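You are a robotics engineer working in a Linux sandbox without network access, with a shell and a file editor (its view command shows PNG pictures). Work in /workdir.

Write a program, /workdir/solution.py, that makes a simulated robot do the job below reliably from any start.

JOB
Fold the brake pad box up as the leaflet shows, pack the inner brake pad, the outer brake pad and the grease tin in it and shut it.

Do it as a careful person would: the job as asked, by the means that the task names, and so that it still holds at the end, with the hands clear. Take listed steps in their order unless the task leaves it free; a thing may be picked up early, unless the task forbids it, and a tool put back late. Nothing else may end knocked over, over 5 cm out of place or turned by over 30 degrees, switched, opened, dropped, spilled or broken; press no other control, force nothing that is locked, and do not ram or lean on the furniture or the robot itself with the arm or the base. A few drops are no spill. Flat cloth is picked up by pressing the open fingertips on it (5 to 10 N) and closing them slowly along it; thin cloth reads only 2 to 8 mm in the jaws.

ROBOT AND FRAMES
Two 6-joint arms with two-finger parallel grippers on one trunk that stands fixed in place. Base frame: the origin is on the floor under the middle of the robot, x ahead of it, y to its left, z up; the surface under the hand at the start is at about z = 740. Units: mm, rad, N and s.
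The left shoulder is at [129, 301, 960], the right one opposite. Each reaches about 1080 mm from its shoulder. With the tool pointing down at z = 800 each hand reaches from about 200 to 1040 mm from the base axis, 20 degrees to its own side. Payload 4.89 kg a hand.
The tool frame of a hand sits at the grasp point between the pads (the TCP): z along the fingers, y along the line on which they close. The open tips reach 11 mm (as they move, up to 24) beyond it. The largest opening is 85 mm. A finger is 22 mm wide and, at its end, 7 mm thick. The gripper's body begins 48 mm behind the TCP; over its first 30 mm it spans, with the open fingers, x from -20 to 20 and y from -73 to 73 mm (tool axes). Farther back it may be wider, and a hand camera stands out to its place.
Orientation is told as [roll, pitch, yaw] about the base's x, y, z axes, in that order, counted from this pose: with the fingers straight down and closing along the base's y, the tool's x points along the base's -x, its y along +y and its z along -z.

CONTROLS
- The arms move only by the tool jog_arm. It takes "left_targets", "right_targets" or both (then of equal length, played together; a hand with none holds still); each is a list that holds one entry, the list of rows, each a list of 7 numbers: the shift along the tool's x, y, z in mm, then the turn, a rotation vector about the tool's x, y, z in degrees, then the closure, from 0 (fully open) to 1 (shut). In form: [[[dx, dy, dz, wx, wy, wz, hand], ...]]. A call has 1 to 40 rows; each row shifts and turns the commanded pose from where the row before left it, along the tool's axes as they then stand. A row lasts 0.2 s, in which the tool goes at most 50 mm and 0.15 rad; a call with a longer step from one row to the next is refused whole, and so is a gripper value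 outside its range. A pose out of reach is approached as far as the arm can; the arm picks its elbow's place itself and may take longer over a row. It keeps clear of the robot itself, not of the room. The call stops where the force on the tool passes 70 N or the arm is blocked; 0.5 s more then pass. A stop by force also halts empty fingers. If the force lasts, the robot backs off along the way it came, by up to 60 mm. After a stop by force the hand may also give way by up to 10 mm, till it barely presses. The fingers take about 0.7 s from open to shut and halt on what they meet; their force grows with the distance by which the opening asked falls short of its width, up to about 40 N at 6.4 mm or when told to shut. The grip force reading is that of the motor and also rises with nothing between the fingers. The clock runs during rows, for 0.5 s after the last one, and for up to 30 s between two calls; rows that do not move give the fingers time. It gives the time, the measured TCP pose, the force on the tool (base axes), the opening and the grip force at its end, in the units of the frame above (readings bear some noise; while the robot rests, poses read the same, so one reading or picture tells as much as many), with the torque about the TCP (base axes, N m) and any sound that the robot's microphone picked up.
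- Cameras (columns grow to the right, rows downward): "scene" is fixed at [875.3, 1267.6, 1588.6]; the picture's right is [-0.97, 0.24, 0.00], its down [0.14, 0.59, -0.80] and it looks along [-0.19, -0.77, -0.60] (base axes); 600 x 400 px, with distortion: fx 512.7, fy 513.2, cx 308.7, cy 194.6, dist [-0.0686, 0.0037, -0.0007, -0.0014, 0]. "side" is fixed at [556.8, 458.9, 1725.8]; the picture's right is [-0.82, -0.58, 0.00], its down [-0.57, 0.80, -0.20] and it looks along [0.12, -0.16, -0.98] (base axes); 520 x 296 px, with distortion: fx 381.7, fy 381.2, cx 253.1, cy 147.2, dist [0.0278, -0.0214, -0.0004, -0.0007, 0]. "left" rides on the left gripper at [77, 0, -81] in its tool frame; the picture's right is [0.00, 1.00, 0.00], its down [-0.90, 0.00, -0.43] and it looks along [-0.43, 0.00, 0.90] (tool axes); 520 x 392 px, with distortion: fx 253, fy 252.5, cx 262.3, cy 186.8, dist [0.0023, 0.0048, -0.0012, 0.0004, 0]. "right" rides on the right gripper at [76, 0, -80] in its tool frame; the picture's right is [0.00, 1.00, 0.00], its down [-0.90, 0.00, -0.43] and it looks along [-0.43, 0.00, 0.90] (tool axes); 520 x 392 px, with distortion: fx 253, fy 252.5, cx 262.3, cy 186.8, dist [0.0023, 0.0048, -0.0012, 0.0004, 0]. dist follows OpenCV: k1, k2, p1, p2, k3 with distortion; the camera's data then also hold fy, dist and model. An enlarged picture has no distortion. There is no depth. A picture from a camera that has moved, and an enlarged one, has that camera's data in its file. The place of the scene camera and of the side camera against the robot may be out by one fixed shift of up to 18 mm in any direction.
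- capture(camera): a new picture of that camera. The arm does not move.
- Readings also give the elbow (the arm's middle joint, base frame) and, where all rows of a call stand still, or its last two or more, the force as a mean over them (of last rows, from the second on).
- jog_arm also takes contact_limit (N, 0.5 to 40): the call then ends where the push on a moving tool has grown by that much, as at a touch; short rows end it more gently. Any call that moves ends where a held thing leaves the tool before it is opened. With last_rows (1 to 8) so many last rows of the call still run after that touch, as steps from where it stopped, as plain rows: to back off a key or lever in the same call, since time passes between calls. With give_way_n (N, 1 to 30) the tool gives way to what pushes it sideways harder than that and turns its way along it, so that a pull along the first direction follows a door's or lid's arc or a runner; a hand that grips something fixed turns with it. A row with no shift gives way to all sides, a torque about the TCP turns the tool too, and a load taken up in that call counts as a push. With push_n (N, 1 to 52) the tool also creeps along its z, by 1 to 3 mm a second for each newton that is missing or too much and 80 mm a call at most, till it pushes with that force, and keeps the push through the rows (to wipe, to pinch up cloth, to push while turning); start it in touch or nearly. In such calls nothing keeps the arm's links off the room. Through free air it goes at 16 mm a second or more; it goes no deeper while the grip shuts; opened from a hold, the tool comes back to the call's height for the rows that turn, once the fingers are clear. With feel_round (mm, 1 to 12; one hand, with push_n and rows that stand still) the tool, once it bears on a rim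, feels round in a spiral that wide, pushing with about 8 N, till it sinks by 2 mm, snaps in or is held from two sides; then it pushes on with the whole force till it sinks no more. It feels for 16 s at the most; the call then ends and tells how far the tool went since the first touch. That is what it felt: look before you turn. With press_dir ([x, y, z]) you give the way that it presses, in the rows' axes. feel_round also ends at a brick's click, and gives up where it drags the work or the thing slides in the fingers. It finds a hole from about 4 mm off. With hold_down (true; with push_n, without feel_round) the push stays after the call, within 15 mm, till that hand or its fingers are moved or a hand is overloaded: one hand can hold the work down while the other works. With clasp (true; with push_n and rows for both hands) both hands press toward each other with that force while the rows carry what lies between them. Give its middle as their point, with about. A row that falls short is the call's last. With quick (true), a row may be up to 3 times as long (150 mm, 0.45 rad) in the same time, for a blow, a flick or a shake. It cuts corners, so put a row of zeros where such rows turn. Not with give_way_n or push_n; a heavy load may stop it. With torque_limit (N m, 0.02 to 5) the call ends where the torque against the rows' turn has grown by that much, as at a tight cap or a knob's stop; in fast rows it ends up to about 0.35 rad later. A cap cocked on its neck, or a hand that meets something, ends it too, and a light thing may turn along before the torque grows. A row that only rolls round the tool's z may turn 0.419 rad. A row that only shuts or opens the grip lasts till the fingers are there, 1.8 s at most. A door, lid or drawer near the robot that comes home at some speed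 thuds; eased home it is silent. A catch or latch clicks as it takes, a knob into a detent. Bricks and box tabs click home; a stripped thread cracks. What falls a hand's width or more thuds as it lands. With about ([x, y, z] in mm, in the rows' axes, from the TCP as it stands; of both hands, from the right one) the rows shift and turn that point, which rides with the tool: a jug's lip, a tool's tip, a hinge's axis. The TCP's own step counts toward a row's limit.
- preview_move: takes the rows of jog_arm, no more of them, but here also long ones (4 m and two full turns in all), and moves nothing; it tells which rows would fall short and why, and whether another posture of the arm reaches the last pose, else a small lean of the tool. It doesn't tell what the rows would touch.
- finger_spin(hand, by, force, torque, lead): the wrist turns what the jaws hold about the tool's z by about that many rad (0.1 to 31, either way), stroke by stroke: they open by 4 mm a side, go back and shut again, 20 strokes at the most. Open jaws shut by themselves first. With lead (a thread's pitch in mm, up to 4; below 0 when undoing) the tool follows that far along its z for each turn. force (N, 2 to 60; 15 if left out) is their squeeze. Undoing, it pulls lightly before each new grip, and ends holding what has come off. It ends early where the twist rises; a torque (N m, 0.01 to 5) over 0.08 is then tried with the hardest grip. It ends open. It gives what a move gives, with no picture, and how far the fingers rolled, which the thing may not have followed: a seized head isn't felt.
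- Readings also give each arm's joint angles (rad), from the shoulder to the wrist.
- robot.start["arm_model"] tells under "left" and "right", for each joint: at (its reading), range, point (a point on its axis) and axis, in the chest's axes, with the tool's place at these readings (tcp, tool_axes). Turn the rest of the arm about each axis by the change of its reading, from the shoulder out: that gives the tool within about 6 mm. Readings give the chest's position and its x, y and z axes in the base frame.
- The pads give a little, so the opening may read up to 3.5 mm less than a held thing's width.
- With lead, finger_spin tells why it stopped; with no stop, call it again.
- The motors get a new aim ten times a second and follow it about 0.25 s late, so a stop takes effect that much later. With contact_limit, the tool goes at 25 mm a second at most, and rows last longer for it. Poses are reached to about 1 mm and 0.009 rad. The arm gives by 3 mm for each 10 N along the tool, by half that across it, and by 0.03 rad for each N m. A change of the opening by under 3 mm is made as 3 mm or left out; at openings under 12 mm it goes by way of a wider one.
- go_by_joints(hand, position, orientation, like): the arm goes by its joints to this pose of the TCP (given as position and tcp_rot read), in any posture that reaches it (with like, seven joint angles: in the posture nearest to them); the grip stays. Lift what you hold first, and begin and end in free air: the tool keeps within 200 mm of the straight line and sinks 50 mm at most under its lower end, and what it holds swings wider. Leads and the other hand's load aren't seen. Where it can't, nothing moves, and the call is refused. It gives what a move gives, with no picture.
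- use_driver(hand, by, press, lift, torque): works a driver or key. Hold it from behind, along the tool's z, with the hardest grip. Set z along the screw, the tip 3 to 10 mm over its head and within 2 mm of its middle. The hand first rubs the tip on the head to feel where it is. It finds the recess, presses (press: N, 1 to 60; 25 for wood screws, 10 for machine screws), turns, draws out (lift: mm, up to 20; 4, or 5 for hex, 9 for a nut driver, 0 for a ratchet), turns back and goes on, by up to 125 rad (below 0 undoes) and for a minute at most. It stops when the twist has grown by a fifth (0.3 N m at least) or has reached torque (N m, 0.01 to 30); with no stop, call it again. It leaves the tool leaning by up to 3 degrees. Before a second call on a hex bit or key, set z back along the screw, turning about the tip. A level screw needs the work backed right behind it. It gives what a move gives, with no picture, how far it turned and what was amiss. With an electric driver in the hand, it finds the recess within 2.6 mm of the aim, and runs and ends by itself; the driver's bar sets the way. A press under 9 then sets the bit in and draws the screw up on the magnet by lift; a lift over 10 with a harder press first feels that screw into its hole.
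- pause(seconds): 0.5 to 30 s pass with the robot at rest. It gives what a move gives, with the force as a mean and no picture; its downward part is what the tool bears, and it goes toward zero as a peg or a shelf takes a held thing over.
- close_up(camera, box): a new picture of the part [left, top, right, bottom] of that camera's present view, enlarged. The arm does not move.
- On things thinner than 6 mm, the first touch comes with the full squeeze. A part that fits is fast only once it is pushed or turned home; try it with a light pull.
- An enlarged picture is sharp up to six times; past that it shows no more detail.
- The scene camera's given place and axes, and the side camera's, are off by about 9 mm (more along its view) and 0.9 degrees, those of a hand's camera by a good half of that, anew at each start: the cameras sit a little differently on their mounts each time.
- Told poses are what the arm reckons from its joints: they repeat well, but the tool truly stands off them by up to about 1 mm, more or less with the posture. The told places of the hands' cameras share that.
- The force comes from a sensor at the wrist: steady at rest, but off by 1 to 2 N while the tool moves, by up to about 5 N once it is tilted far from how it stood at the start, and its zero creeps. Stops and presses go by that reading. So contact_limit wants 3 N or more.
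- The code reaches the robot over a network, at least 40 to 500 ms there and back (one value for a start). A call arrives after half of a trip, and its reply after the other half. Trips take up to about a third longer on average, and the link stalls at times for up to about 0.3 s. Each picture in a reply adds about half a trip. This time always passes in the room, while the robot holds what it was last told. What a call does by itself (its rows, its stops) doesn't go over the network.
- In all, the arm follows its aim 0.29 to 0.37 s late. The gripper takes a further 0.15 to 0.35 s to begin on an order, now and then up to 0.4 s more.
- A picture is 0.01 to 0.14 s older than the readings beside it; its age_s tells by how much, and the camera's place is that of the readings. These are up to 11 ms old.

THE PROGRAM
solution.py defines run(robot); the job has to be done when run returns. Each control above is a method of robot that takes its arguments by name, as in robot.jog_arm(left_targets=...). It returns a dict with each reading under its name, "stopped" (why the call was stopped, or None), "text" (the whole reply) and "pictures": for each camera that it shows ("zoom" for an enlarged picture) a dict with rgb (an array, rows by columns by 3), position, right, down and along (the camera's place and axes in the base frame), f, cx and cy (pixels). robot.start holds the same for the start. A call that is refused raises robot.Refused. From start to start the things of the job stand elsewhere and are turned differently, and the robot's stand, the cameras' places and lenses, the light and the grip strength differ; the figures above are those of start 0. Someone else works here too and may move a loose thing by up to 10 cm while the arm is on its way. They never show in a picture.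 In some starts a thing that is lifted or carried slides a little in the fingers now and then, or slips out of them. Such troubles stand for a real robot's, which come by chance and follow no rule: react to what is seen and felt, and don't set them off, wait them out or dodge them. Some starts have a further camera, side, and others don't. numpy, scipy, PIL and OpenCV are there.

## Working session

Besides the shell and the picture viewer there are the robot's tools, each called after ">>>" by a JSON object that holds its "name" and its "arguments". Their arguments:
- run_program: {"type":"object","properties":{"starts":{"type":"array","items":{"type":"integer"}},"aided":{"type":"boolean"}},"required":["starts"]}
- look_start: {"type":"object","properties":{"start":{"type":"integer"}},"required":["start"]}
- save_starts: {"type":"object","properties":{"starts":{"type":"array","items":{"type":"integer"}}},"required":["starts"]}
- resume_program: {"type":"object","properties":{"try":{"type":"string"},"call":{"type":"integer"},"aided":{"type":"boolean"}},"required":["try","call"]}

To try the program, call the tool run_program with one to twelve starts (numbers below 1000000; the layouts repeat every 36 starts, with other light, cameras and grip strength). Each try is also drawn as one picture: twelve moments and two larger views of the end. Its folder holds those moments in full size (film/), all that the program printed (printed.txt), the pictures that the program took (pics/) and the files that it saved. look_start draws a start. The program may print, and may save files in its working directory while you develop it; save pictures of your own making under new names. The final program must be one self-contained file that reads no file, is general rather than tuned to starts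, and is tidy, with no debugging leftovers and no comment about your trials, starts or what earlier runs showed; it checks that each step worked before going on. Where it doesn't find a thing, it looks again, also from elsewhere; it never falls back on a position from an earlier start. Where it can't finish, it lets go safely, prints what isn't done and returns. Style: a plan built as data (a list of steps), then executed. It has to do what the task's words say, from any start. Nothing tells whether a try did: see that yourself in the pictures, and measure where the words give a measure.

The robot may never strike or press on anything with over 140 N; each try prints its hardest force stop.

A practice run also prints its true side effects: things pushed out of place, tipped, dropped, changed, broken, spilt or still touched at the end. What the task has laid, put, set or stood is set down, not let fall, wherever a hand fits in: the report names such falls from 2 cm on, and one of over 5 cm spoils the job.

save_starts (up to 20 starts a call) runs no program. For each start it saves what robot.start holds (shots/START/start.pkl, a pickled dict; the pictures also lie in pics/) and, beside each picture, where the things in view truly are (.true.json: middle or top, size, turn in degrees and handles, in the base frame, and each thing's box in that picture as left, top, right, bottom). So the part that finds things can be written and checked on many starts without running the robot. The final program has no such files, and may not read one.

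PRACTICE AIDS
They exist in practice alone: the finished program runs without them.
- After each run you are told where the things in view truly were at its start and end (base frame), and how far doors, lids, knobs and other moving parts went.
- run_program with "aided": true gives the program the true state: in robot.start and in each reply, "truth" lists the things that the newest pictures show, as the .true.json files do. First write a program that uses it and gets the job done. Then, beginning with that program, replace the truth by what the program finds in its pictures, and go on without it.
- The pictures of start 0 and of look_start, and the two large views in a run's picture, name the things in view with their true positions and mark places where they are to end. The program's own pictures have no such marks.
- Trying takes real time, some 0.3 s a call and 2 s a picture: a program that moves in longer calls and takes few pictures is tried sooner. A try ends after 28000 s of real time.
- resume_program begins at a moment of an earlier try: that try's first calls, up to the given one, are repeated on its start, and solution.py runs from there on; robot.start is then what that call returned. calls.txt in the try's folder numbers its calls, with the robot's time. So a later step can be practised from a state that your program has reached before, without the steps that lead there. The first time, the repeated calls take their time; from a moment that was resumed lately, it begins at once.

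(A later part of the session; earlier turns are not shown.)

```bash
cd /workdir; cat src/a_base.py src/b_box.py
```

```text
"""Fold the brake pad box, pack the two pads and the grease tin, and shut it.

Lengths are in mm, angles in degrees. A hand's pose is (tip, R): the point where the shut
fingers end, and the tool's axes. The box frame has its origin on the table under the middle
of the box's floor, y towards the lid and z up.
"""
import contextlib
import itertools
from collections import namedtuple

import cv2
import numpy as np
from scipy.optimize import least_squares
from scipy.spatial import cKDTree
from scipy.spatial.transform import Rotation

X, Y, Z = np.eye(3)
HANDS = ('left', 'right')
OTHER = {'left': 'right', 'right': 'left'}
SIGN = {'left': 1, 'right': -1}
TOOL_DOWN = np.diag([-1., 1., -1.])
TABLE_Z = 740.
TIP = 24.
FINGER = 11.
FULL_OPENING = 85.2


class Trouble(Exception):
    """A step can't go on the way it was planned."""


# ---------------------------------------------------------------- geometry

def vec(*parts):
    return np.array(parts, float)


def unit(v):
    return v / np.linalg.norm(v)


def sin(deg):
    return np.sin(np.radians(deg))


def cos(deg):
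    return np.cos(np.radians(deg))


def heading(deg):
    return vec(cos(deg), sin(deg), 0)


def bearing(v):
    return np.degrees(np.arctan2(v[1], v[0]))


def wrap(deg):
    return (deg + 180) % 360 - 180


def spin(turn):
    """The rotation by a vector whose length is in degrees."""
    return cv2.Rodrigues(np.radians(turn))[0]


def turn_of(R):
    return np.degrees(Rotation.from_matrix(R).as_rotvec())


def tool(camera_side, lean_to=None, lean=0):
    """Axes of a tool that points down, with its x to camera_side and its wrist leant over."""
    R = np.column_stack([camera_side, np.cross(camera_side, Z), -Z])
    return spin(np.cross(Z, lean_to) * lean) @ R if lean else R


def stack(poses):
    return np.array([p[0] for p in poses]), np.array([p[1] for p in poses])


def resting_on(point, R):
    """The pose in which the lowest corner of the shut fingers touches the point."""
    return point + R[:, :2] @ (vec(FINGER, 7) * np.clip(R[2, :2] * 10, -1, 1)), R


def finger_shortfall(opening):
    """How far the fingertips stay behind the tip point at this opening."""
    return 57 - np.sqrt(57.5 ** 2 - (37 - (FULL_OPENING - opening) / 2) ** 2)


# ---------------------------------------------------------------- the arms' shape

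# Balls that cover the gripper: tool x, tool y, height over the tip, radius.
GRIPPER = np.array([
    (0, 0, 13, 13), (0, 0, 32, 15), (0, 17, 56, 18), (0, -17, 56, 18), (0, 44, 90, 20),
    (0, -44, 90, 20), (0, 0, 88, 22), (0, 28, 116, 22), (0, -28, 116, 22), (-38, 0, 127, 22),
    (82, 0, 127, 26), (52, 0, 152, 14), (0, 0, 150, 41), (0, 0, 188, 41), (0, 0, 226, 41)], float)
LINK_RADII = vec(42, 42, 42, 42, 46, 42, 42, 42, 42, 42, 44, 48, 63, 60, 66, 52, 52, 52, 52, 62)
RADII = np.concatenate([GRIPPER[:, 3], LINK_RADII])
JOINT_STIFFNESS = vec(2000, 2000, 2000, 500, 500, 500)


def gripper_balls(tips, Rs):
    return tips[:, None] + np.einsum('nij,kj->nki', Rs, GRIPPER[:, :3] * (1, 1, -1))


class Posture:
    """Where an arm's joints and links lie for a row of hand poses."""

    def __init__(self, hand, tips, Rs):
        s = SIGN[hand]
        self.z = z = Rs[:, :, 2]
        self.wrist = wrist = tips - 266 * z
        self.shoulder = shoulder = vec(60, 420 * s, 960) + 0 * tips
        out = wrist - shoulder
        radius = np.maximum(np.hypot(out[:, 0], out[:, 1]), 135)
        pan = np.arctan2(out[:, 1], out[:, 0]) + s * np.arcsin(134 / radius)
        ahead = np.stack([np.cos(pan), np.sin(pan), 0 * pan], 1)
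        self.across = across = s * np.cross(ahead, Z)
        bend = -s * np.cross(z, across)
        self.bend = bend = bend / np.linalg.norm(bend, axis=1, keepdims=True)
        self.knuckle = knuckle = wrist - 100 * bend
        far, high = ((knuckle - shoulder) * ahead).sum(1), knuckle[:, 2] - 960
        span = np.hypot(far, high)
        fold = np.arccos(np.clip((span ** 2 - 425 ** 2 - 392 ** 2) / (2 * 425 * 392), -1, 1))
        rise = np.arctan2(far, high) - np.arctan2(392 * np.sin(fold), 425 + 392 * np.cos(fold))
        self.elbow = elbow = shoulder + 425 * (np.sin(rise)[:, None] * ahead + np.cos(rise)[:, None] * Z)
        self.pan = np.degrees(pan)
        self.roll = roll = np.degrees(np.arctan2((Rs[:, :, 1] * bend).sum(1), -(Rs[:, :, 0] * bend).sum(1)))
        self.slack = np.minimum.reduce([2 * (812 - span), far - 170, 5 * (172 - abs(roll))])
        fore, upper = knuckle - 130 * across, elbow + 138 * across
        links = [wrist + 8 * z, wrist - 22 * z, wrist + 20 * bend, wrist - 50 * bend, knuckle + 20 * across,
                 knuckle - 50 * across, fore - 20 * across]
        links += [fore + (elbow - fore) * k for k in (.15, .32, .49, .66, .83)]
        links += [elbow, elbow + 80 * across, upper + 10 * across]
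        links += [upper + (shoulder - elbow) * k for k in (.2, .4, .6, .8, 1)]
        self.balls = np.concatenate([gripper_balls(tips, Rs), np.stack(links, 1)], 1)

    def compliance(self):
        """How far the tip gives for each newton, in the first of the poses."""
        z, tip = self.z[0], self.wrist[0] + 266 * self.z[0]
        axes = ((Z, self.shoulder), (self.across[0], self.shoulder), (self.across[0], self.elbow),
                (self.across[0], self.knuckle), (self.bend[0], self.wrist), (z, self.wrist))
        J = np.array([np.cross(axis, tip - point[0]) for axis, point in axes]).T
        return .85 * (J / JOINT_STIFFNESS @ J.T / 1000 + .17 * np.eye(3) + .13 * np.outer(z, z))


def gaps(a, ra, b, rb):
    """Smallest gap between each set of balls in a and the balls b."""
    d2 = (a * a).sum(-1)[..., None] + (b * b).sum(-1) - 2 * a @ b.T
    return (np.sqrt(np.maximum(d2, 0)) - ra[:, None] - rb).min((-1, -2))


# ---------------------------------------------------------------- the shapes of the box and the things

CARD = 3.
Panel = namedtuple('Panel', 'parent hinge out outline')


def both_halves(half):
    return half + [(-x, y) for x, y in reversed(half)]


def flat_panels():
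    """Every panel of the flat blank: what it hangs on, its crease and its outline."""
    panels = {
        'floor': Panel(None, (0, 0), Y, both_halves([(91.5, -74), (91.5, 74)])),
        'front wall': Panel('floor', (0, -74), -Y, both_halves([(93, -117), (93, -78), (91.5, -74)])),
        'wall top': Panel('front wall', (0, -117), -Y, both_halves([(88.5, -124), (89, -117)])),
        'inner wall': Panel('wall top', (0, -124), -Y, both_halves(
            [(32, -164), (35, -167), (65, -167), (68, -164), (85.2, -164), (88.5, -124)])),
        'back wall': Panel('floor', (0, 74), Y, both_halves([(91.5, 74), (91.5, 117)])),
        'lid': Panel('back wall', (0, 117), Y, both_halves([(87, 117), (87, 255)])),
        'flap': Panel('lid', (0, 255), Y, both_halves([(81.5, 255), (70.5, 289.5)])),
    }
    for s, name in ((-1, 'left '), (1, 'right ')):
        for part, parent, hinge, out, outline in (
                ('side', 'floor', (91.5, 0), s * X, [(91.5, -70.7), (134.5, -70.7), (134.5, 70.7), (91.5, 70.7)]),
                ('front ear', name + 'side', (0, -70.7), -Y,
                 [(94.5, -126), (121.5, -126), (132.3, -106), (132.3, -70.7), (94.5, -70.7)]),
                ('back ear', name + 'side', (0, 70.7), Y,
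                 [(94.5, 70.7), (132.3, 70.7), (132.3, 100), (122, 120), (94.5, 120)]),
                ('wing', 'lid', (87, 0), s * X, [(87, 122), (94, 124), (100, 128), (107.5, 135.5), (115.4, 148),
                                                 (121.7, 161), (121.7, 234), (87, 248)])):
            panels[name + part] = Panel(parent, (s * hinge[0], hinge[1]), out, [(s * x, y) for x, y in outline[::s]])
    return panels


PANELS = flat_panels()
FLAT = {name: 0. for name in PANELS}
SIDE_NAME = {-1: 'left ', 1: 'right '}


def rim(outline, spacing):
    """Points along a counter-clockwise outline, with its direction at each."""
    points, along = [], []
    for a, b in zip(np.array(outline, float), np.roll(outline, -1, 0)):
        n = max(1, round(np.linalg.norm(b - a) / spacing))
        points += [a + (b - a) * (i + .5) / n for i in range(n)]
        along += [unit(b - a)] * n
    return np.array(points), np.array(along)


def raised(points, z):
    points = np.asarray(points, float)
    return np.concatenate([points, np.full(points.shape[:-1] + (1,), float(z))], -1)


def fold(angles):
    """For each panel (R, t) that takes its flat points to where they are at these crease angles."""
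    frames = {'floor': (np.eye(3), np.zeros(3))}
    for name, panel in PANELS.items():
        if panel.parent:
            R, t = frames[panel.parent]
            turn, hinge = spin(vec(panel.out[1], -panel.out[0], 0) * angles[name]), vec(*panel.hinge, CARD / 2)
            frames[name] = R @ turn, R @ (hinge - turn @ hinge) + t
    return frames


def card_points(angles):
    """Points that outline the folded card in the box frame, for keeping clear of it."""
    return np.concatenate([raised(rim(PANELS[name].outline, 14)[0], CARD / 2) @ R.T + t
                           for name, (R, t) in fold(angles).items()])


class Place(namedtuple('Place', 'origin yaw')):
    """A frame that stands upright on the table."""

    @property
    def axes(self):
        c, s = cos(self.yaw), sin(self.yaw)
        return np.array([[c, -s, 0], [s, c, 0], [0, 0, 1]])

    def to_base(self, points):
        return self.origin + points @ self.axes.T

    def to_local(self, points):
        return (points - self.origin) @ self.axes

    def pose(self, local):
        return (self.to_base(local[0]), self.axes @ local[1]) + tuple(local[2:])

    def moved(self, dx, dy, turn=0):
        return Place(self.origin + (dx, dy, 0), self.yaw + turn)


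def slab(outline, low, high):
    return np.concatenate([raised(outline, low), raised(outline, high)])


def placed(parts, place, angles=None):
    """The points of each slab in the base frame; angles are those of the box's creases."""
    if angles is None:
        return [place.to_base(points) for points in parts.values()]
    return [place.to_base(parts[name] @ R.T + t) for name, (R, t) in fold(angles).items()]


THING_HEIGHT = 18.
BOX = {name: slab(panel.outline, 0, CARD) for name, panel in PANELS.items()}
RIMS = {name: np.stack([raised(points, 0), raised(points, CARD), raised(points + along, 0)], 1)
        for name, panel in PANELS.items() for points, along in [rim(panel.outline, 7)]}
PAD = {'lining': slab(both_halves([(34, -21), (43, -8), (43, 8), (34, 21)]), 0, THING_HEIGHT),
       'lugs': slab(both_halves([(54, -7), (54, 7)]), 0, 6)}
TIN = {'lid': slab([23 * heading(t)[:2] for t in range(0, 360, 15)], 0, THING_HEIGHT)}
INNER, OUTER, GREASE = 'inner brake pad', 'outer brake pad', 'grease tin'
SOLIDS = {INNER: PAD, OUTER: PAD, GREASE: TIN}
```

```bash
cd /workdir; cat src/d_folds.py src/e_plan.py
```

```text
# ---------------------------------------------------------------- how each fold is made
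# A fold is a list of actions in the box frame. One hand works, the other holds the box down.

NO_PUSH = np.zeros(3)
Move = namedtuple('Move', 'tip R step push', defaults=(8, NO_PUSH))   # push: force put on the card there
Feel = namedtuple('Feel', 'push along')     # settle on that force; the touch tells where the card is
Press = namedtuple('Press', 'push low high seconds')    # settle on that force at a height within these
Meet = namedtuple('Meet', 'push')           # check that the card bears at least that force
Brace = namedtuple('Brace', 'push')         # the holding hand's force from here on
Sweep = namedtuple('Sweep', 'moves')        # moves that give up if something jams
Lift = namedtuple('Lift', 'moves rise rest out hold')   # grip an edge and rise, till it stays on the finger
Dwell = namedtuple('Dwell', 'seconds')
Fold = namedtuple('Fold', 'facings actions spots stages')


def either_way(out):
    return [tool(out), tool(-out)]


def raise_edge(hinge, out, length, R, top=50, late=9, force=24, clear=6):
    """Lift a panel that lies flat by pressing a finger's side on its free edge and swinging up."""
    def beside(reach, z):
        return hinge + out * (reach + FINGER) + z * Z

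    def swung(t):
        push = -np.interp(t, (force - 9, force + 11), (force, late)) * (cos(t) * out + 1.3 * sin(t) * Z) - 2 * Z
        return Move(beside(length * cos(t), length * sin(t)), R, 4, push)
    squeeze, start = -force * out - 4 * Z, Move(beside(length + clear, 12), R)
    first = [start, Move(beside(length + clear, 0), R, 4, -4 * Z), Feel(-4 * Z, Z),
             Move(beside(length + clear, .8), R), Move(beside(length, .8), R, 4), Move(beside(length, 0), R, 2, -8 * Z),
             Feel(-8 * Z, Z), Move(beside(length, 0), R, 2, squeeze), Feel(squeeze, None)]
    rest = [swung(t) for t in range(22, top + 1, 2)] + [Move(beside(length + 8, length * sin(top) - 4), R)]
    return [start, Brace(5 * out - 45 * Z), Lift(first, [swung(t) for t in range(0, 21, 2)], rest, out, late / 2)]


def push_over(hinge, out, length, R, end, radius):
    """Push a panel that stands off the table on to the angle end."""
    def behind(t):
        if t < 90:
            reach, z = length * cos(t) + 1.5 * sin(t), max(2, (radius + 1.5) * sin(t) - (90 - t) / 4)
        else:
            reach, z = radius * cos(t) + 1.5 * sin(t), 1.5 + radius * sin(t) - 1.5 * cos(t)
        return Move(hinge + out * (reach + FINGER) + z * Z, R, 6)
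    return [Move(hinge + out * (length + 8 + FINGER) + 3 * Z, R)] + [behind(t) for t in range(10, end + 1, 5)]


def side_fold(s):
    """Card springs back, so the side is creased far past upright."""
    hinge, out = 91.5 * s * X, s * X

    def actions(R, angles):
        lift = raise_edge(hinge, out, 43, R) if angles[SIDE_NAME[s] + 'side'] < 7 else []
        press = -23 * Z - 5 * out
        return lift + push_over(hinge, out, 43, R, 150, 33) + [
            Move(hinge - 20 * out + 13 * Z, R, 3, press), Press(press, 6, 20, 6),
            Move(hinge - 19 * out + 20 * Z, R), Move(hinge + 2 * out + 36 * Z, R), Move(hinge + 25 * out + 45 * Z, R)]
    return Fold(either_way(out), actions, [(-s * x, y) for x in (40, 20) for y in (0, -35, 35)],
                [{SIDE_NAME[s] + 'side': t} for t in (90, 160)])


def ear_fold(s):
    """Swing in both ears of a side, then stand the side upright again."""
    def actions(R, angles):
        done = [Move(vec(s * 130, 0, 62), R), Brace(-30 * Z)]
        for e, ear in ((-1, 'front ear'), (1, 'back ear')):
            def behind(t, z=None):
                ahead, back = e * cos(t) * Y - s * sin(t) * X, e * sin(t) * Y + s * cos(t) * X
                z = np.interp(t, (50, 95), (7, 24)) if z is None else z
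                offset = 35 * ahead + (1.5 + FINGER * abs(cos(t)) + 10 * abs(sin(t))) * back
                return Move(vec(s * 91.5, e * 70.7, z) + offset, R, 12)
            if angles[SIDE_NAME[s] + ear] < 70:
                done += [behind(-85, 62), behind(-85), Sweep([behind(t) for t in range(-80, 161, 10)]), Dwell(1.5),
                         behind(135), behind(110), behind(110, 62)]
        return done + [Move(vec(s * x, 0, z), R, step) for x, z, step in (
            (126, 62, 20), (126, 28, 12), (108, 28, 8), (101, 28, 2), (101, 28, 2), (120, 28, 4), (120, 62, 12))]
    return Fold(either_way(s * X), actions, [(-s * x, y) for x in (40, 20) for y in (0, -25, 25)], [{}])


def front_fold():
    """Roll the wall top and the inner wall over the ears and seat the tabs in their slots."""
    def actions(R, angles):
        flat = angles['front wall'] + angles['wall top'] + angles['inner wall'] < 12
        done = raise_edge(-117 * Y, -Y, 47, R, top=56, late=6, force=17) if flat else []
        done += [Move(vec(0, -183, 30), R), Move(vec(0, -182, 1), R)]
        done += [Move(vec(0, y, z), R, 3) for y, z in (
            (-173, 1), (-167, 8), (-161, 14), (-151, 24), (-136, 38), (-121, 50), (-106, 59), (-89, 63), (-73, 62),
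            (-61, 57), (-54, 50), (-33, 49), (-32, 35), (-32, 4))]
        done.append(Brace(10 * Y - 48 * Z))
        done += [Move(vec(0, y, z), R, 1.5, vec(0, -ahead, up)) for y, z, ahead, up in (
            (-36.5, 3.5, 6, 2), (-40, 5.5, 10, 5), (-42.6, 10.3, 19, 3), (-49, 14, 20, 2), (-54.4, 16.6, 21, 4),
            (-55, 15.5, 27, -14), (-55, 9.3, 27, -16))]
        return done + [Dwell(1), Move(vec(0, -48, 9), R, 3), Brace(-30 * Z), Move(vec(0, -44, 60), R),
                       Move(vec(0, -70, 58), R), Move(vec(0, -70, 46), R, 3, -22 * Z), Press(-22 * Z, 43, 49.5, 2),
                       Move(vec(0, -70, 62), R, 4)]
    return Fold(either_way(-Y), actions, [(x, 40) for x in (0, -20, 20, -40, 40)], [{}])


def wing_fold(s):
    """Crease the wing flat, then ease it back to just past upright so that it slips inside the side."""
    hinge, out = vec(87 * s, 200, 0), s * X

    def actions(R, angles):
        lift = raise_edge(hinge, out, 34.7, R) if angles[SIDE_NAME[s] + 'wing'] < 7 else []
        return lift + push_over(hinge, out, 34.7, R, 150, 25.5) + [
            Move(hinge - 20 * out + 14 * Z, R, 3), Move(hinge - 20 * out + 6.5 * Z, R, 3, -14 * Z),
            Press(-14 * Z, 5, 12, 6)] + [Move(hinge + x * out + z * Z, R, step) for x, z, step in (
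                (-20, 14, 8), (0, 30, 8), (20, 46, 8), (-30, 46, 15), (-30, 25, 8), (-14.5, 25, 3), (-14.5, 25, 3),
                (-28, 25, 4), (-28, 50, 12))]
    return Fold(either_way(out), actions, [(-s * x, y) for x in (40, 20) for y in (190, 160, 220)],
                [{SIDE_NAME[s] + 'wing': t} for t in (90, 170)])


def flap_fold():
    """The flap is left springy: its press on the front wall is what keeps the lid shut."""
    def actions(R, angles):
        lift = raise_edge(255 * Y, Y, 34.5, R) if angles['flap'] < 7 else []
        return lift + push_over(255 * Y, Y, 34.5, R, 115, 26) + [Meet(-2 * Y), Move(vec(0, 305, 32), R, 10)]
    return Fold(either_way(Y), actions, [(x, y) for x in (0, -30, 30) for y in (150, 175)], [{'flap': 110}])


def lid_lift():
    """Crease the lid on the back wall, which opens a gap under it."""
    def actions(R, angles):
        return raise_edge(117 * Y, Y, 139.5, R, top=54, late=8, force=11, clear=26) + [Move(vec(0, 300, 115), R, 12)]
    return Fold(either_way(Y), actions, [(x, -30) for x in (0, -35, 35)], [{'lid': 50}])


def lid_root(wall):
    return vec(0, 74 + 43 * cos(wall), 1.5 + 43 * sin(wall))


def on_lid(wall, lid, radius, offset=1.5):
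    """The point outside the lid at this distance from its crease."""
    t = wall + lid
    return lid_root(wall) + radius * vec(0, cos(t), sin(t)) + offset * vec(0, sin(t), -cos(t))


def back_fold():
    """A leant finger slips under the lid's side edge and swings it up with the back wall."""
    def actions(R, angles):
        s, gap = np.sign(R[0, 0]), max(angles['lid'] + 2 * angles['back wall'], 15)

        def corner(x, y, z, step=5):
            return Move(vec(s * x, y, max(z, 13.5)) + FINGER * R[:, 0], R, step)

        def under(wall, lid, depth):
            t = wall + lid
            _, y, z = on_lid(wall, lid, radius, 1.5 + 13 * sin(t) + max(depth * 1.43 * cos(t), 4 * cos(t)))
            return corner(87 - depth, y, z)
        radius = np.clip(19 / np.tan(np.radians(min(gap, 30))), 40, 80)
        y = 130 + radius
        return [corner(108, y, 45), Brace(-25 * Z), corner(104, y, 13.5), corner(79, y, 13.5)] + [
            under(*k) for k in ((5, 25, 9), (12, 27, 10), (22, 30, 11), (34, 33, 12), (46, 36, 13), (57, 38, 14),
                                (66, 40, 14))] + [Dwell(5)] + [
            under(*k, 14) for k in ((55, 34), (42, 28), (30, 24))] + [corner(125, 165, 50, 10)]
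    return Fold([tool(s * X, s * X, 35) for s in (-1, 1)], actions, [(x, -35) for x in (0, -35, 35)],
                [{'back wall': wall, 'lid': 40} for wall in (30, 68)])


def lid_finger(wall, lid, radius, lean):
    R = tool(Y, Y, lean)
    return Move(on_lid(wall, lid, radius) + FINGER * R[:, 0], R, 4)


def flap_finger(y, z, lean=9):
    R = tool(-Y, -Y, lean)
    return Move(vec(0, y, z) + FINGER * R[:, 0], R, 8)


def lid_wait(wall, lid):
    """Where the finger that swings the lid comes down behind it."""
    return Move(vec(0, max(on_lid(wall, lid, 138)[1] + 10, 190), 50), tool(Y, Y, 25))


# Shutting: one finger swings the lid over while the other backs the box, then both tuck the flap in.
LID_SWING = [lid_finger(*k) for k in ((50, 27, 30, 25), (62, 30, 30, 25), (75, 32, 30, 25), (88, 34, 31, 25),
                                      (89, 36, 50, 24), (90, 42, 64, 22), (90, 55, 68, 20), (90, 66, 70, 18))]
LID_TUCK = [lid_finger(90, lid, 70 + (lid - 66) / 7, 18)
            for lid in (66, 66, 66, 66, 66, 66, 66, 66, 67, 68.5, 70, 71.5, 73, 75, 77, 79, 80.5, 81, 81)]
FLAP_TUCK = [flap_finger(*k) for k in (
    (-84, 80), (-81, 76), (-79, 71.5), (-76.5, 67), (-73.5, 62.5), (-70, 58.5), (-66, 55), (-63, 52), (-61.5, 50),
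    (-61, 49), (-61, 49), (-61, 49), (-61, 49), (-61, 49), (-61, 49), (-61, 49), (-62.5, 49), (-70, 49.5), (-90, 52))]
FLAP_WAIT = flap_finger(-118, 62)
BACKSTOP = [flap_finger(-98, 28, 26), flap_finger(-77, 26, 26)]
FLAP_REACH = [flap_finger(-102, 30, 26), flap_finger(-104, 80), flap_finger(-90, 82)]
LID_PRESS = [lid_finger(90, 86, 74, 14), lid_finger(90, 88.7, 75, 12)]


# ---------------------------------------------------------------- the room

def thing_balls(name, place):
    """Centres of balls of radius 25 that cover a pad or the tin."""
    return place.to_base(np.array([(x, 0, 5) for x in ((-32, 0, 32) if SOLIDS[name] is PAD else (0,))]))


def nearest(points, others):
    """Least distance from each set of points to the others."""
    return cKDTree(others).query(points)[0].min(-1)


class Room:
    """What is known of the workplace, and how far an arm keeps from everything in it."""

    def __init__(self):
        self.table = self.leaflet = self.box = None
        self.angles, self.things = dict(FLAT), {}

    def from_leaflet(self, points):
        if self.leaflet is None:
            return points[..., 2] - TABLE_Z - LEAFLET_HEIGHT
        x, y, z = np.moveaxis(self.leaflet.to_local(points), -1, 0)
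        face = unit(vec(-LEAFLET_HEIGHT, LEAFLET_RIDGE))
        before = np.maximum.reduce([face[0] * y + face[1] * z, y - LEAFLET_DEPTH, z - LEAFLET_HEIGHT])
        return np.hypot(np.maximum(before, 0), np.maximum(abs(x) - LEAFLET_HALF, 0))

    def from_wall(self, points):
        """The table's edge behind the leaflet counts as a wall."""
        if self.leaflet is None:
            return np.full(points.shape[:-1], np.inf)
        back = self.leaflet.axes[:, 1] @ self.table.axes[:, :2]
        i = np.argmax(abs(back))
        return TABLE_HALF[i] - np.sign(back[i]) * self.table.to_local(points)[..., i]

    def from_table_edge(self, points):
        return (TABLE_HALF - abs(self.table.to_local(points)[..., :2])).min(-1)

    def loose(self, but=()):
        return np.concatenate([np.zeros((1, 3))] + [thing_balls(*thing) for thing in self.things.items()
                                                    if thing[0] not in but])

    def card(self, above=-1):
        """Points on the box's card, but for those that lie lower than above."""
        if self.box is None:
            return np.zeros((1, 3))
        points = card_points(self.angles)
        return np.concatenate([np.zeros((1, 3)), self.box.to_base(points[points[:, 2] > above])])

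    def margin(self, hand, tips, Rs, but=()):
        """For each pose how many mm the arm has to spare, and the balls that cover it."""
        arm = Posture(hand, tips, Rs)
        around = np.minimum(self.from_leaflet(arm.balls), self.from_wall(arm.balls)) - RADII - 10
        stand = np.maximum(arm.balls[..., 0] - 150, arm.balls[..., 2] - 820) - RADII
        things = self.loose(but)
        low = gaps(arm.balls[:, :12], RADII[:12], things, np.full(len(things), 25.))
        return np.minimum.reduce([arm.slack, around.min(1), stand.min(1), 2 * low + 16]), arm.balls


def between(balls, others):
    """Gap from each of several arms to all of the other arm's poses."""
    return gaps(balls, RADII, others.reshape(-1, 3), np.tile(RADII, len(others)))


def from_card(balls, card):
    return gaps(balls[:, :len(GRIPPER)], GRIPPER[:, 3], card, np.zeros(len(card)))


# ---------------------------------------------------------------- routes and viewpoints

REST = {'left': (vec(380, 450, 1080), tool(-X)), 'right': (vec(380, -370, 1080), tool(-X))}
ROW_SHIFT, ROW_TURN = 45, 7.5


def unwound(hand, pose):
    """A hand's axes as a lean and a heading that runs on through the wrist's range."""
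    arm, R = Posture(hand, *stack([pose])), pose[1]
    axis = np.cross(-Z, R[:, 2])
    lean = axis / max(np.linalg.norm(axis), 1e-9) * np.degrees(np.arctan2(np.linalg.norm(axis), -R[2, 2]))
    about = arm.pan[0] + 180 - arm.roll[0]
    return np.append(lean, about + wrap(bearing(spin(-lean) @ R[:, 0]) - about))


def routes(hand, start, goal):
    """Ways between two poses, as lists of poses: up, across at some height, and down."""
    def over(pose, height):
        tip = pose[0] + max(height - pose[0][2], 0) * Z
        arm = Posture(hand, *stack([(tip, pose[1])]))
        inward = unit((arm.shoulder[0] - tip) * (1, 1, 0))
        return tip + inward * np.clip((25 - arm.slack[0]) / 2, 0, (tip[2] - pose[0][2]) / 2)
    first, last = unwound(hand, start), unwound(hand, goal)
    for height in TABLE_Z + vec(0, 70, 130, 210, 290, 360):
        up, down = over(start, height), over(goal, height)
        middle = (up + down) / 2
        aside = np.cross(unit(down - up + 1e-3), Z)
        for bend in [k * (REST[hand][0] - middle) * (1, 1, 0) for k in (0, .3, .6, 1)] + [130 * aside, -130 * aside]:
            stops = [(start[0], first), (up, first), (middle + bend, (first + last) / 2), (down, last), (goal[0], last)]
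            poses = []
            for (p, a), (q, b) in zip(stops, stops[1:]):
< truncated lines 290-351 >
...ays @ Rs @ CAMERA_AXES, -1, 0)
    inside = (abs(x) < .95 * z) & (y > -.68 * z) & (y < .13 * z)
    to_balls = others[0] - eyes[:, None]
    along = np.clip(rays @ to_balls.transpose(0, 2, 1) / (rays ** 2).sum(-1, keepdims=True), 0, 1)
    apart = (to_balls ** 2).sum(-1)[:, None] - along ** 2 * (rays ** 2).sum(-1, keepdims=True)
    seen = inside & (apart > (RADII + 5) ** 2).all(-1)
    score = 100 * seen.mean(1) + np.minimum(spare, 30) / 2 - 40 * far / distance - cost(eyes, Rs)
    return [(score[i], (tips[i], Rs[i])) for i in np.argsort(-score)[:60:3]]


def angle_to(Rs, R):
    return np.degrees(np.arccos(np.clip(((Rs * R).sum((-1, -2)) - 1) / 2, -1, 1)))


def slant(rays, direction):
    return np.degrees(np.arccos(np.clip(rays @ unit(direction) / np.linalg.norm(rays, axis=-1), -1, 1)))


# ---------------------------------------------------------------- choosing hands and places

def moves_of(actions):
    parts = [action.moves + action.rise + action.rest if isinstance(action, Lift) else getattr(action, 'moves', [action])
             for action in actions]
    return [move for part in parts for move in part if isinstance(move, Move)]


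def key_poses(moves, spacing=35):
    """A thinned list of poses that stands for the moves, with the way in and out from above."""
    kept = [(moves[0].tip + 50 * Z, moves[0].R), (moves[-1].tip + 50 * Z, moves[-1].R)]
    extremes = [pick(moves, key=lambda move: move.tip[i]) for i in range(2) for pick in (min, max)]
    for apart, some in ((5, extremes), (spacing, moves)):
        for move in some:
            if min(np.linalg.norm(move.tip - tip) for tip, _ in kept) > apart:
                kept.append(move[:2])
    return stack(kept)


PRESS_AXES = [(tool(heading(to + twist), heading(to), lean), lean / 6 + (twist > 0))
              for lean in (12, 21, 30) for to in range(0, 360, 45) for twist in (0, 45, 90, 180, 270, 315)]
ENOUGH = 25


class Chooser:
    """The ways to make one fold from these angles: which hand works, and how the other holds."""

    def __init__(self, fold_, angles):
        self.ways = []
        card = np.concatenate([card_points({**angles, **stage}) for stage in [{}] + fold_.stages])
        card = np.concatenate([-100 * Z[None], card[card[:, 2] > 8]])
        tips, Rs = stack([resting_on(vec(x, y, CARD), R) for x, y in fold_.spots for R, _ in PRESS_AXES])
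        cost = np.tile([cost for _, cost in PRESS_AXES], len(fold_.spots))
        balls, radii = gripper_balls(tips, Rs), GRIPPER[:, 3]
        free = from_card(balls, card)
        for R in fold_.facings:
            actions = fold_.actions(R, angles)
            poses = key_poses(moves_of(actions))
            worker = gripper_balls(*poses).reshape(-1, 3)
            room = np.minimum(3 * free, gaps(balls, radii, worker, np.tile(radii, len(poses[0]))) + 8)
            keep = np.flatnonzero(room > 5)
            keep = keep[np.argsort(cost[keep] - np.minimum(room[keep], ENOUGH), kind='stable')]
            self.ways.append((actions, poses, tips[keep], Rs[keep], cost[keep], room[keep]))

    def best(self, room, place, but=()):
        """(margin, working hand, its actions, the holding hand's pose in the box frame)"""
        best, top = (-np.inf, None, None, None), -np.inf
        for (actions, poses, tips, Rs, cost, free), hand in itertools.product(self.ways, HANDS):
            spare, worker = room.margin(hand, *place.pose(poses), but)
            limit = min(spare.min(), ENOUGH)
            if limit - 2 <= top:
                continue
            held, holder = room.margin(OTHER[hand], *place.pose((tips, Rs)), but)
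            bound = np.minimum(np.minimum(held, free), limit)
            order = np.argsort(cost - bound, kind='stable')
            for i in range(0, len(order), 24):
                some = order[i:i + 24]
                if bound[some[0]] - cost[some[0]] <= top:
                    break
                margin = np.minimum(bound[some], between(holder[some], worker))
                k = np.argmax(margin - cost[some])
                if margin[k] - cost[some[k]] > top:
                    top, best = margin[k] - cost[some[k]], (margin[k], hand, actions, (tips[some[k]], Rs[some[k]]))
        return best


class Shutter:
    """The two ways to share out the shutting between the hands."""
    swing = key_poses([lid_wait(30, 20)] + LID_SWING + LID_TUCK)
    tuck = key_poses([FLAP_WAIT] + BACKSTOP + FLAP_TUCK)
    ways = [(None, swing), (None, tuck)]

    def best(self, room, place, but=()):
        """(margin, the hand that swings the lid)"""
        margins = []
        for hand in HANDS:
            a, swinger = room.margin(hand, *place.pose(self.swing), but)
            b, tucker = room.margin(OTHER[hand], *place.pose(self.tuck), but)
            margins.append((min(a.min(), b.min(), between(swinger, tucker).min() + 5, ENOUGH), hand))
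        return max(margins)


def footing(choosers):
    """The points of the box frame at which fingers work low over the table."""
    tips = np.concatenate([way[1][0] for chooser in choosers for way in chooser.ways])
    return tips[tips[:, 2] < 30]


def way_of_box(start, goal):
    """Places that the box passes: it slides, then it turns."""
    shift, turn = goal.origin - start.origin, wrap(goal.yaw - start.yaw)
    slid = [start.moved(*(k * shift)[:2]) for k in np.linspace(0, 1, int(np.linalg.norm(shift) / 25) + 2)]
    return slid, [slid[-1].moved(0, 0, k * turn) for k in np.linspace(0, 1, int(abs(turn) / 5) + 2)]


def on_table(room, place, choosers):
    """How far the box, and the fingers that bear on the table, keep from its edges."""
    tips = np.concatenate([footing(choosers), raised(PANELS['floor'].outline, 0)])
    return room.from_table_edge(place.to_base(tips[tips[:, 2] < 13])).min() + 10


def work_place(room, choosers, effort):
    """The nearest place for the box at which all these steps are in easy reach.

    The box stays where it is unless another place gives more margin than the effort of a move.
    """
    card, order = card_points(room.angles)[::3], list(choosers)
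    options = sorted((np.hypot(dx, dy) / 60 + (turn != 0) * (6 + abs(turn) / 15) + effort * any((dx, dy, turn)),
                      dx, dy, turn)
                     for dx, dy in itertools.product(range(-560, 561, 20), repeat=2) for turn in range(-45, 46, 15))
    best, top = room.box, -np.inf
    for cost, *change in options:
        if ENOUGH - cost <= top:
            break
        place = room.box.moved(*change)
        if max(np.hypot(place.origin[0] - 60, place.origin[1] - y) for y in (420, -420)) > 960:
            continue
        margin = min(on_table(room, place, choosers) - 5, room.from_leaflet(place.to_base(card)).min() - 15, ENOUGH)
        if margin - cost <= max(top, -10) or min(room.from_leaflet(passed.to_base(card)).min()
                                                 for passed in way_of_box(room.box, place)[1]) < 15:
            continue
        for chooser in list(order):
            margin = min(margin, chooser.best(room, place, SOLIDS)[0])
            if margin - cost <= top:
                order.insert(0, order.pop(order.index(chooser)))
                break
        else:
            best, top = place, margin - cost
    return best


SLIDE_AXES = [(tool(heading(to + twist), heading(to), lean), lean / 5 + (twist > 0))
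              for lean in (8, 20, 30, 40) for to in range(0, 360, 30) for twist in (0, 90, 180, 270)]


def presses(room, hand, spots, places, but, card):
    """Ways for a hand to press on one of the spots all along the places, the best first.

    Each is (margin less cost, spot, tool axes, the arm's balls).
    """
    ways = [(spot, R, cost) for spot in spots for R, cost in SLIDE_AXES]
    margin, arms = ENOUGH, []
    for place, lift in ((places[0], 50), (places[0], 0), (places[len(places) // 2], 0), (places[-1], 0)):
        tips, Rs = stack([resting_on(place.to_base(spot) + lift * Z, R) for spot, R, _ in ways])
        spare, balls = room.margin(hand, tips, Rs, but)
        margin = np.minimum(np.minimum(margin, spare), 3 * from_card(balls, card(place)))
        arms.append(balls)
    arms = np.stack(arms, 1)
    return sorted([(margin[i] - cost, spot, R, arms[i]) for i, (spot, R, cost) in enumerate(ways) if margin[i] > 3],
                  key=lambda way: -way[0])


def box_presses(room, places, turning, height):
    """{hand: (spot, tool axes)} for sliding the box with one hand or turning it with two."""
    standing = card_points(room.angles)
    standing = np.concatenate([-100 * Z[None], standing[standing[:, 2] > 8]])
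    spots = [(0, 0)]
    if height == CARD:
        spots = [(60, 45), (-60, 45), (60, -45), (-60, -45)] + [(0, 200)] * (room.angles['lid'] < 5) if turning else [
            (0, 0), (0, 45), (0, -45)]
    ways = {hand: presses(room, hand, raised(spots, height), places, SOLIDS, lambda place: place.to_base(standing))
            for hand in HANDS}
    if turning:
        found = [(min(a[0], b[0]) + np.linalg.norm(a[1] - b[1]) / 20, {'left': a[1:3], 'right': b[1:3]})
                 for a, b in itertools.product(ways['left'][::6][:40], ways['right'][::6][:40])
                 if np.linalg.norm(a[1] - b[1]) > 140 and between(a[3], b[3]).min() > 15]
    else:
        found = [(way[0], {hand: way[1:3]}) for hand in HANDS for way in ways[hand][:1]]
    if not found:
        raise Trouble('the box is out of reach for sliding')
    return max(found, key=lambda way: way[0])[1]


def free_ground(room, name, balls):
    """How far a thing, given by its balls at each of some places, lies from all else on the table."""
    return np.minimum.reduce([nearest(balls, room.card()) - 25, nearest(balls, room.loose([name])) - 50,
                              room.from_leaflet(balls).min(1) - 32, room.from_table_edge(balls).min(1) - 40])


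SHIFTS = raised(sorted(itertools.product(range(-450, 451, 15), repeat=2), key=lambda shift: np.hypot(*shift)), 0)


def thing_slide(room, name):
    """(contacts, places) for the shortest slide that brings a thing to where a hand can grasp it."""
    thing, standing = room.things[name], room.card(8)
    balls = thing_balls(name, thing)
    shifts = SHIFTS[free_ground(room, name, balls + SHIFTS[:, None]) > 6]
    least = min(free_ground(room, name, balls[None])[0] - 3, 4)
    for slack, wanted in ((0, 18), (12, 8)):
        passable = (shift for shift in shifts
                    if free_ground(room, name, balls + np.linspace(0, 1, 16)[:, None, None] * shift).min() > least - slack)
        good = (shift for shift in passable if best_grasp(room, name, thing.moved(*shift[:2])) > wanted)
        for shift in itertools.islice(good, 30):
            places = way_of_box(thing, thing.moved(*shift[:2]))[0]
            found = [(way[0], {hand: way[1:3]}) for hand in HANDS
                     for way in presses(room, hand, [THING_HEIGHT * Z], places, [name], lambda _: standing)[:1]]
            if found:
                return max(found, key=lambda way: way[0])[1], places
    raise Trouble(f'there is no way to slide the {name}')


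# Where each thing goes in the box, and the direction across which the jaws then hold it.
BERTHS = {INNER: (vec(-49, 3, CARD), X), OUTER: (vec(49, 3, CARD), X), GREASE: (vec(0, 3, CARD), Y)}
GRASP_OPENING, CARRY_HEIGHT, CROSS_HEIGHT = 62, 30, 58
OPEN_FINGERS = np.array([(0, s * y, -z) for s in (-1, 1) for y, z in ((36, 12), (38, 32), (46, 56))], float)
DOORSTEPS = raised([(-160, -20), (160, -20), (0, -160), (-160, -110), (160, -110)], CARRY_HEIGHT)


def grasp_margins(room, name, hand, tips, Rs):
    """How many mm a hand has to spare in these poses round a thing, with its fingers open."""
    spare, balls = room.margin(hand, tips, Rs, [name])
    fingers = tips[:, None] + OPEN_FINGERS @ Rs.transpose(0, 2, 1)
    return np.minimum.reduce([spare, room.margin(hand, tips + 45 * Z, Rs, [name])[0], 3 * from_card(balls, room.card(8)),
                              3 * (nearest(fingers, room.loose([name])) - 30), 3 * (nearest(fingers, room.card()) - 9)])


def grasps(room, name, thing, hand):
    """(margins, tips, tool axes) for the ways in which a hand can take a thing across its width."""
    tips, Rs = stack([(thing.origin - Z, tool(heading(thing.yaw + turn)))
                      for turn in range(0, 360, 180 if SOLIDS[name] is PAD else 30)])
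    return np.minimum(grasp_margins(room, name, hand, tips, Rs), ENOUGH), tips, Rs


def best_grasp(room, name, thing):
    return max(grasps(room, name, thing, hand)[0].max() for hand in HANDS)


def parking(room, name, hand, grasp, keep_off):
    """(worth, pose) for setting down a thing held in this grasp, near by but off these points."""
    best = (-np.inf, None)
    for turn in (0, -45, 45, -90, 90):
        place = Place(grasp[0] * (1, 1, 0) + TABLE_Z * Z, bearing(grasp[1][:, 0]) + turn)
        balls = thing_balls(name, place) + SHIFTS[:, None]
        free = np.minimum(free_ground(room, name, balls), nearest(balls, keep_off) - 10)
        shifts, free = SHIFTS[free > 15][::2], free[free > 15][::2]
        if len(shifts):
            tips, Rs = place.origin - Z + shifts, np.tile(tool(heading(place.yaw)), (len(shifts), 1, 1))
            worth = (np.minimum.reduce([grasp_margins(room, name, hand, tips, Rs), free, np.full(len(free), 1.6 * ENOUGH)])
                     - np.linalg.norm(shifts, axis=1) / 25 - abs(turn) / 30)
            i = np.argmax(worth)
            best = max(best, (worth[i], (tips[i], Rs[i])), key=lambda way: way[0])
    return best


def clearing(room, name, keep_off):
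    """(hand, grasp, where to set it down) for taking a thing off these points."""
    ways = [(worth + 2 * margin, hand, (tip, R), pose) for hand in HANDS
            for margin, tip, R in sorted(zip(*grasps(room, name, room.things[name], hand)), key=lambda way: -way[0])[:2]
            if margin > 0 for worth, pose in [parking(room, name, hand, (tip, R), keep_off)] if pose]
    if not ways:
        raise Trouble(f'there is no free place for the {name}')
    return max(ways, key=lambda way: way[0])[1:]


def packing(room, name, options):
    """(hand, grasp, the pose beside the box that a thing is carried to, its pose in the box)

    options are for each hand its grasps.
    """
    (berth, across), ways = BERTHS[name], []
    for (hand, (spare, tips, Rs)), side, step in itertools.product(options.items(), (-1, 1), DOORSTEPS):
        R = tool(side * np.cross(across, Z))
        poses = [room.box.pose((tip, R)) for tip in (step, berth + CROSS_HEIGHT * Z, berth)]
        there = min(room.margin(hand, *stack(poses), SOLIDS)[0].min(), room.from_table_edge(poses[0][0]) + 10)
        margin = np.minimum(spare, there)
        worth = margin - angle_to(Rs, poses[0][1]) / 40 - np.linalg.norm(poses[0][0] - tips, axis=1) / 50
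        ways += [(worth[i], hand, (tips[i], Rs[i]), (step, R), (berth, R)) for i in np.flatnonzero(margin > 0)]
    return max(ways, key=lambda way: way[0])[1:] if ways else None
```

```bash
cd /workdir; sed -n 98,168p src/e_plan.py; cat src/f_arms.py
```

```text
        for bend in [k * (REST[hand][0] - middle) * (1, 1, 0) for k in (0, .3, .6, 1)] + [130 * aside, -130 * aside]:
            stops = [(start[0], first), (up, first), (middle + bend, (first + last) / 2), (down, last), (goal[0], last)]
            poses = []
            for (p, a), (q, b) in zip(stops, stops[1:]):
                n = int(np.ceil(max(np.linalg.norm(q - p) / ROW_SHIFT, np.linalg.norm(b - a) / ROW_TURN) - 1e-6))
                poses += [(p + (q - p) * k, spin((a + (b - a) * k)[:3]) @ tool(heading((a + (b - a) * k)[3])))
                          for k in np.arange(1, n + 1) / max(n, 1)]
            yield poses or [goal]


def plan_route(room, hand, start, goal, other, carried=None):
    """The shortest way that keeps clear of everything, or None. other are the other arm's balls."""
    card = room.card(6)

    def margins(poses):
        tips, Rs = stack(poses)
        spare, balls = room.margin(hand, tips, Rs, [carried])
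        free = 2 * from_card(balls, card)
        if carried:
            load = np.array([thing_balls(carried, Place(tip + 12 * Z, bearing(R[:, 0]))) for tip, R in poses])
            free = np.minimum(free, 2 * nearest(load, card) - 50)
        return np.minimum.reduce([spare, free, between(balls, other[None]) - 10])

    def height_cost(poses):
        return sum(tip[2] - TABLE_Z for tip, _ in poses) / 50 if carried else 0
    least = min(margins([start, goal]).min(), 2) - 2
    ways = [(len(poses) + height_cost(poses) + (np.maximum(20 - spare, 0) ** 2).sum() / 40, poses)
            for poses in routes(hand, start, goal) for spare in [margins(poses)] if spare.min() >= least]
    return min(ways, key=lambda way: way[0])[1] if ways else None


def side_step(room, hand, start, other):
    """A short straight way that takes a hand as far as can be from the other arm."""
    shifts = np.array([70 * unit(vec(*way)) for way in itertools.product((-1, 0, 1), repeat=3) if any(way)])
    tips = (start[0] + np.linspace(0, 1, 5)[:, None, None] * shifts).reshape(-1, 3)
    spare, balls = room.margin(hand, tips, np.tile(start[1], (len(tips), 1, 1)))
    spare = np.minimum(spare, 2 * from_card(balls, room.card())).reshape(5, -1)
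    gap = between(balls, other[None]).reshape(5, -1)
    clear = (spare.min(0) >= np.minimum(spare[0], 5) - 1) & (gap.min(0) >= gap[0] - 1)
    return [(tip, start[1]) for tip in tips.reshape(5, -1, 3)[1:, np.argmax(gap[-1] - 1000 * ~clear)]] * int(clear.any())


LEANS = [(X, 0)] + [(heading(to), lean) for lean in (15, 30, 45) for to in range(0, 360, 45)]
LOOK_AXES = np.array([tool(heading(yaw), *lean) for lean in LEANS for yaw in range(0, 360, 30)])
CAMERA_AT = vec(77, 0, -105)
CAMERA_AXES = np.array([(0, -.9, -.43), (1, 0, 0), (0, -.43, .9)])
SIGHT = unit(vec(-.19, 0, .98))


def viewpoints(room, hand, points, others, distance, cost):
    """(score, pose) for the poses from which a hand's camera best sees the points.

    cost(eyes, Rs) adds to their price; others are the other arm's balls, now and to come.
    """
    Rs = np.tile(LOOK_AXES, (3, 1, 1))
    far = np.repeat(distance * vec(1, 1.2, 1.5), len(LOOK_AXES))
    eyes = (points.min(0) + points.max(0)) / 2 - far[:, None] * (Rs @ SIGHT)
    tips = eyes - Rs @ CAMERA_AT
    spare, balls = room.margin(hand, tips, Rs)
    spare = np.minimum.reduce([spare, between(balls, others) - 25, from_card(balls, room.card()) - 25])
    keep = spare > 12
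    if not keep.any():
        return []
    Rs, far, eyes, tips, spare = Rs[keep], far[keep], eyes[keep], tips[keep], spare[keep]
    rays = points - eyes[:, None]
    x, y, z = np.moveaxis(rays @ Rs @ CAMERA_AXES, -1, 0)
    inside = (abs(x) < .95 * z) & (y > -.68 * z) & (y < .13 * z)
    to_balls = others[0] - eyes[:, None]
    along = np.clip(rays @ to_balls.transpose(0, 2, 1) / (rays ** 2).sum(-1, keepdims=True), 0, 1)
    apart = (to_balls ** 2).sum(-1)[:, None] - along ** 2 * (rays ** 2).sum(-1, keepdims=True)
    seen = inside & (apart > (RADII + 5) ** 2).all(-1)


# ---------------------------------------------------------------- moving the arms

def steps_to(start, moves):
    """Poses, one for each row, that lead through (tip, R, step) on straight lines."""
    poses, (p, R) = [], start
    for q, Q, step in moves:
        turn = turn_of(Q @ R.T)
        n = int(np.ceil(max(np.linalg.norm(q - p) / step, np.linalg.norm(turn) / ROW_TURN, 1) - 1e-6))
        poses += [(p + (q - p) * k, spin(turn * k) @ R) for k in np.arange(1, n + 1) / n]
        p, R = q, Q
    return poses


class Arms:
    """The two arms: what they were last told, what they read, and the rows that move them."""

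    def __init__(self, robot):
        self.robot, self.reading = robot, robot.start
        self.aim = {hand: self.pose(hand) for hand in HANDS}
        self.closure = {hand: np.clip(1 - self.opening(hand) / FULL_OPENING, 0, 1) for hand in HANDS}
        self.zero = {hand: np.zeros(3) for hand in HANDS}

    def pose(self, hand):
        R = Rotation.from_euler('xyz', self.reading[hand + '_tcp_rot']).as_matrix() @ TOOL_DOWN
        return self.reading[hand + '_position'] + TIP * R[:, 2], R

    def opening(self, hand):
        return self.reading[hand + '_grip_width']

    def push(self, hand):
        """The force that the hand puts on what it touches."""
        return self.zero[hand] - self.reading[hand + '_contact_force']

    def posture(self, hand):
        return Posture(hand, *stack([self.pose(hand)]))

    def rows(self, hand, poses):
        rows, (tip, R) = [], self.aim[hand]
        for to, Q in poses:
            shift = (to - TIP * Q[:, 2] - tip + TIP * R[:, 2]) @ R
            rows.append([float(k) for k in (*shift, *turn_of(R.T @ Q), self.closure[hand])])
            tip, R = to, Q
        return rows

    def play(self, paths, limit=None):
        """Run the hands through their poses together; a touch harder than limit is trouble."""
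        count = max(len(path) for path in paths.values())
        for i in range(0, count, 40):
            parts = {hand: (path + path[-1:] * count)[i:min(i + 40, count)] for hand, path in paths.items()}
            targets = {hand + '_targets': [self.rows(hand, part)] for hand, part in parts.items()}
            self.reading = self.robot.jog_arm(**targets, **({'contact_limit': limit} if limit else {}))
            self.aim.update({hand: part[-1] for hand, part in parts.items()})
            astray = any(np.linalg.norm(self.pose(hand)[0] - self.aim[hand][0])
                         > 12 + .7 * np.linalg.norm(self.push(hand)) for hand in parts)
            if self.reading['stopped'] or astray:
                self.aim = {hand: self.pose(hand) for hand in HANDS}
                raise Trouble(self.reading['stopped'] or 'an arm fell short of its aim')

    def go(self, hand, *moves, limit=None):
        self.play({hand: steps_to(self.aim[hand], moves)}, limit)

    def probe(self, hand, tip, R, limit):
        """Go slowly to a pose, or to the first touch on the way."""
        try:
            self.go(hand, (tip, R, 2.5), limit=limit)
        except Trouble:
            self.wait(.5)

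    def nudge(self, hand, shift, step, limit=None):
        self.go(hand, (self.aim[hand][0] + shift, self.aim[hand][1], step), limit=limit)

    def open(self, hand, width):
        if abs(self.closure[hand] - (1 - width / FULL_OPENING)) > .01:
            self.closure[hand] = 1 - width / FULL_OPENING
            self.nudge(hand, np.zeros(3), 1)

    def wait(self, seconds):
        self.reading = self.robot.pause(seconds=seconds)

    def true_up(self, hand):
        """In free air: take out what the moves so far left over, and zero the force."""
        wanted, self.aim[hand] = self.aim[hand], self.pose(hand)
        self.play({hand: steps_to(self.aim[hand], [(*wanted, 10)]) + [wanted] * 2})
        self.zero[hand] = np.array(self.reading[hand + '_contact_force'], float)

    def settle(self, hand, push, along=None, rounds=3):
        """Creep till the hand pushes so, in all directions or along one; gives the shift of its aim."""
        start = self.aim[hand][0]
        for _ in range(rounds):
            give, missing = self.posture(hand).compliance(), push - self.push(hand)
            if along is not None:
                give, missing = along @ give @ along * np.eye(3), missing @ along * along
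            if np.linalg.norm(missing) < 1 + np.linalg.norm(push) / 25:
                break
            self.nudge(hand, give @ missing, 4)
        return self.aim[hand][0] - start
```

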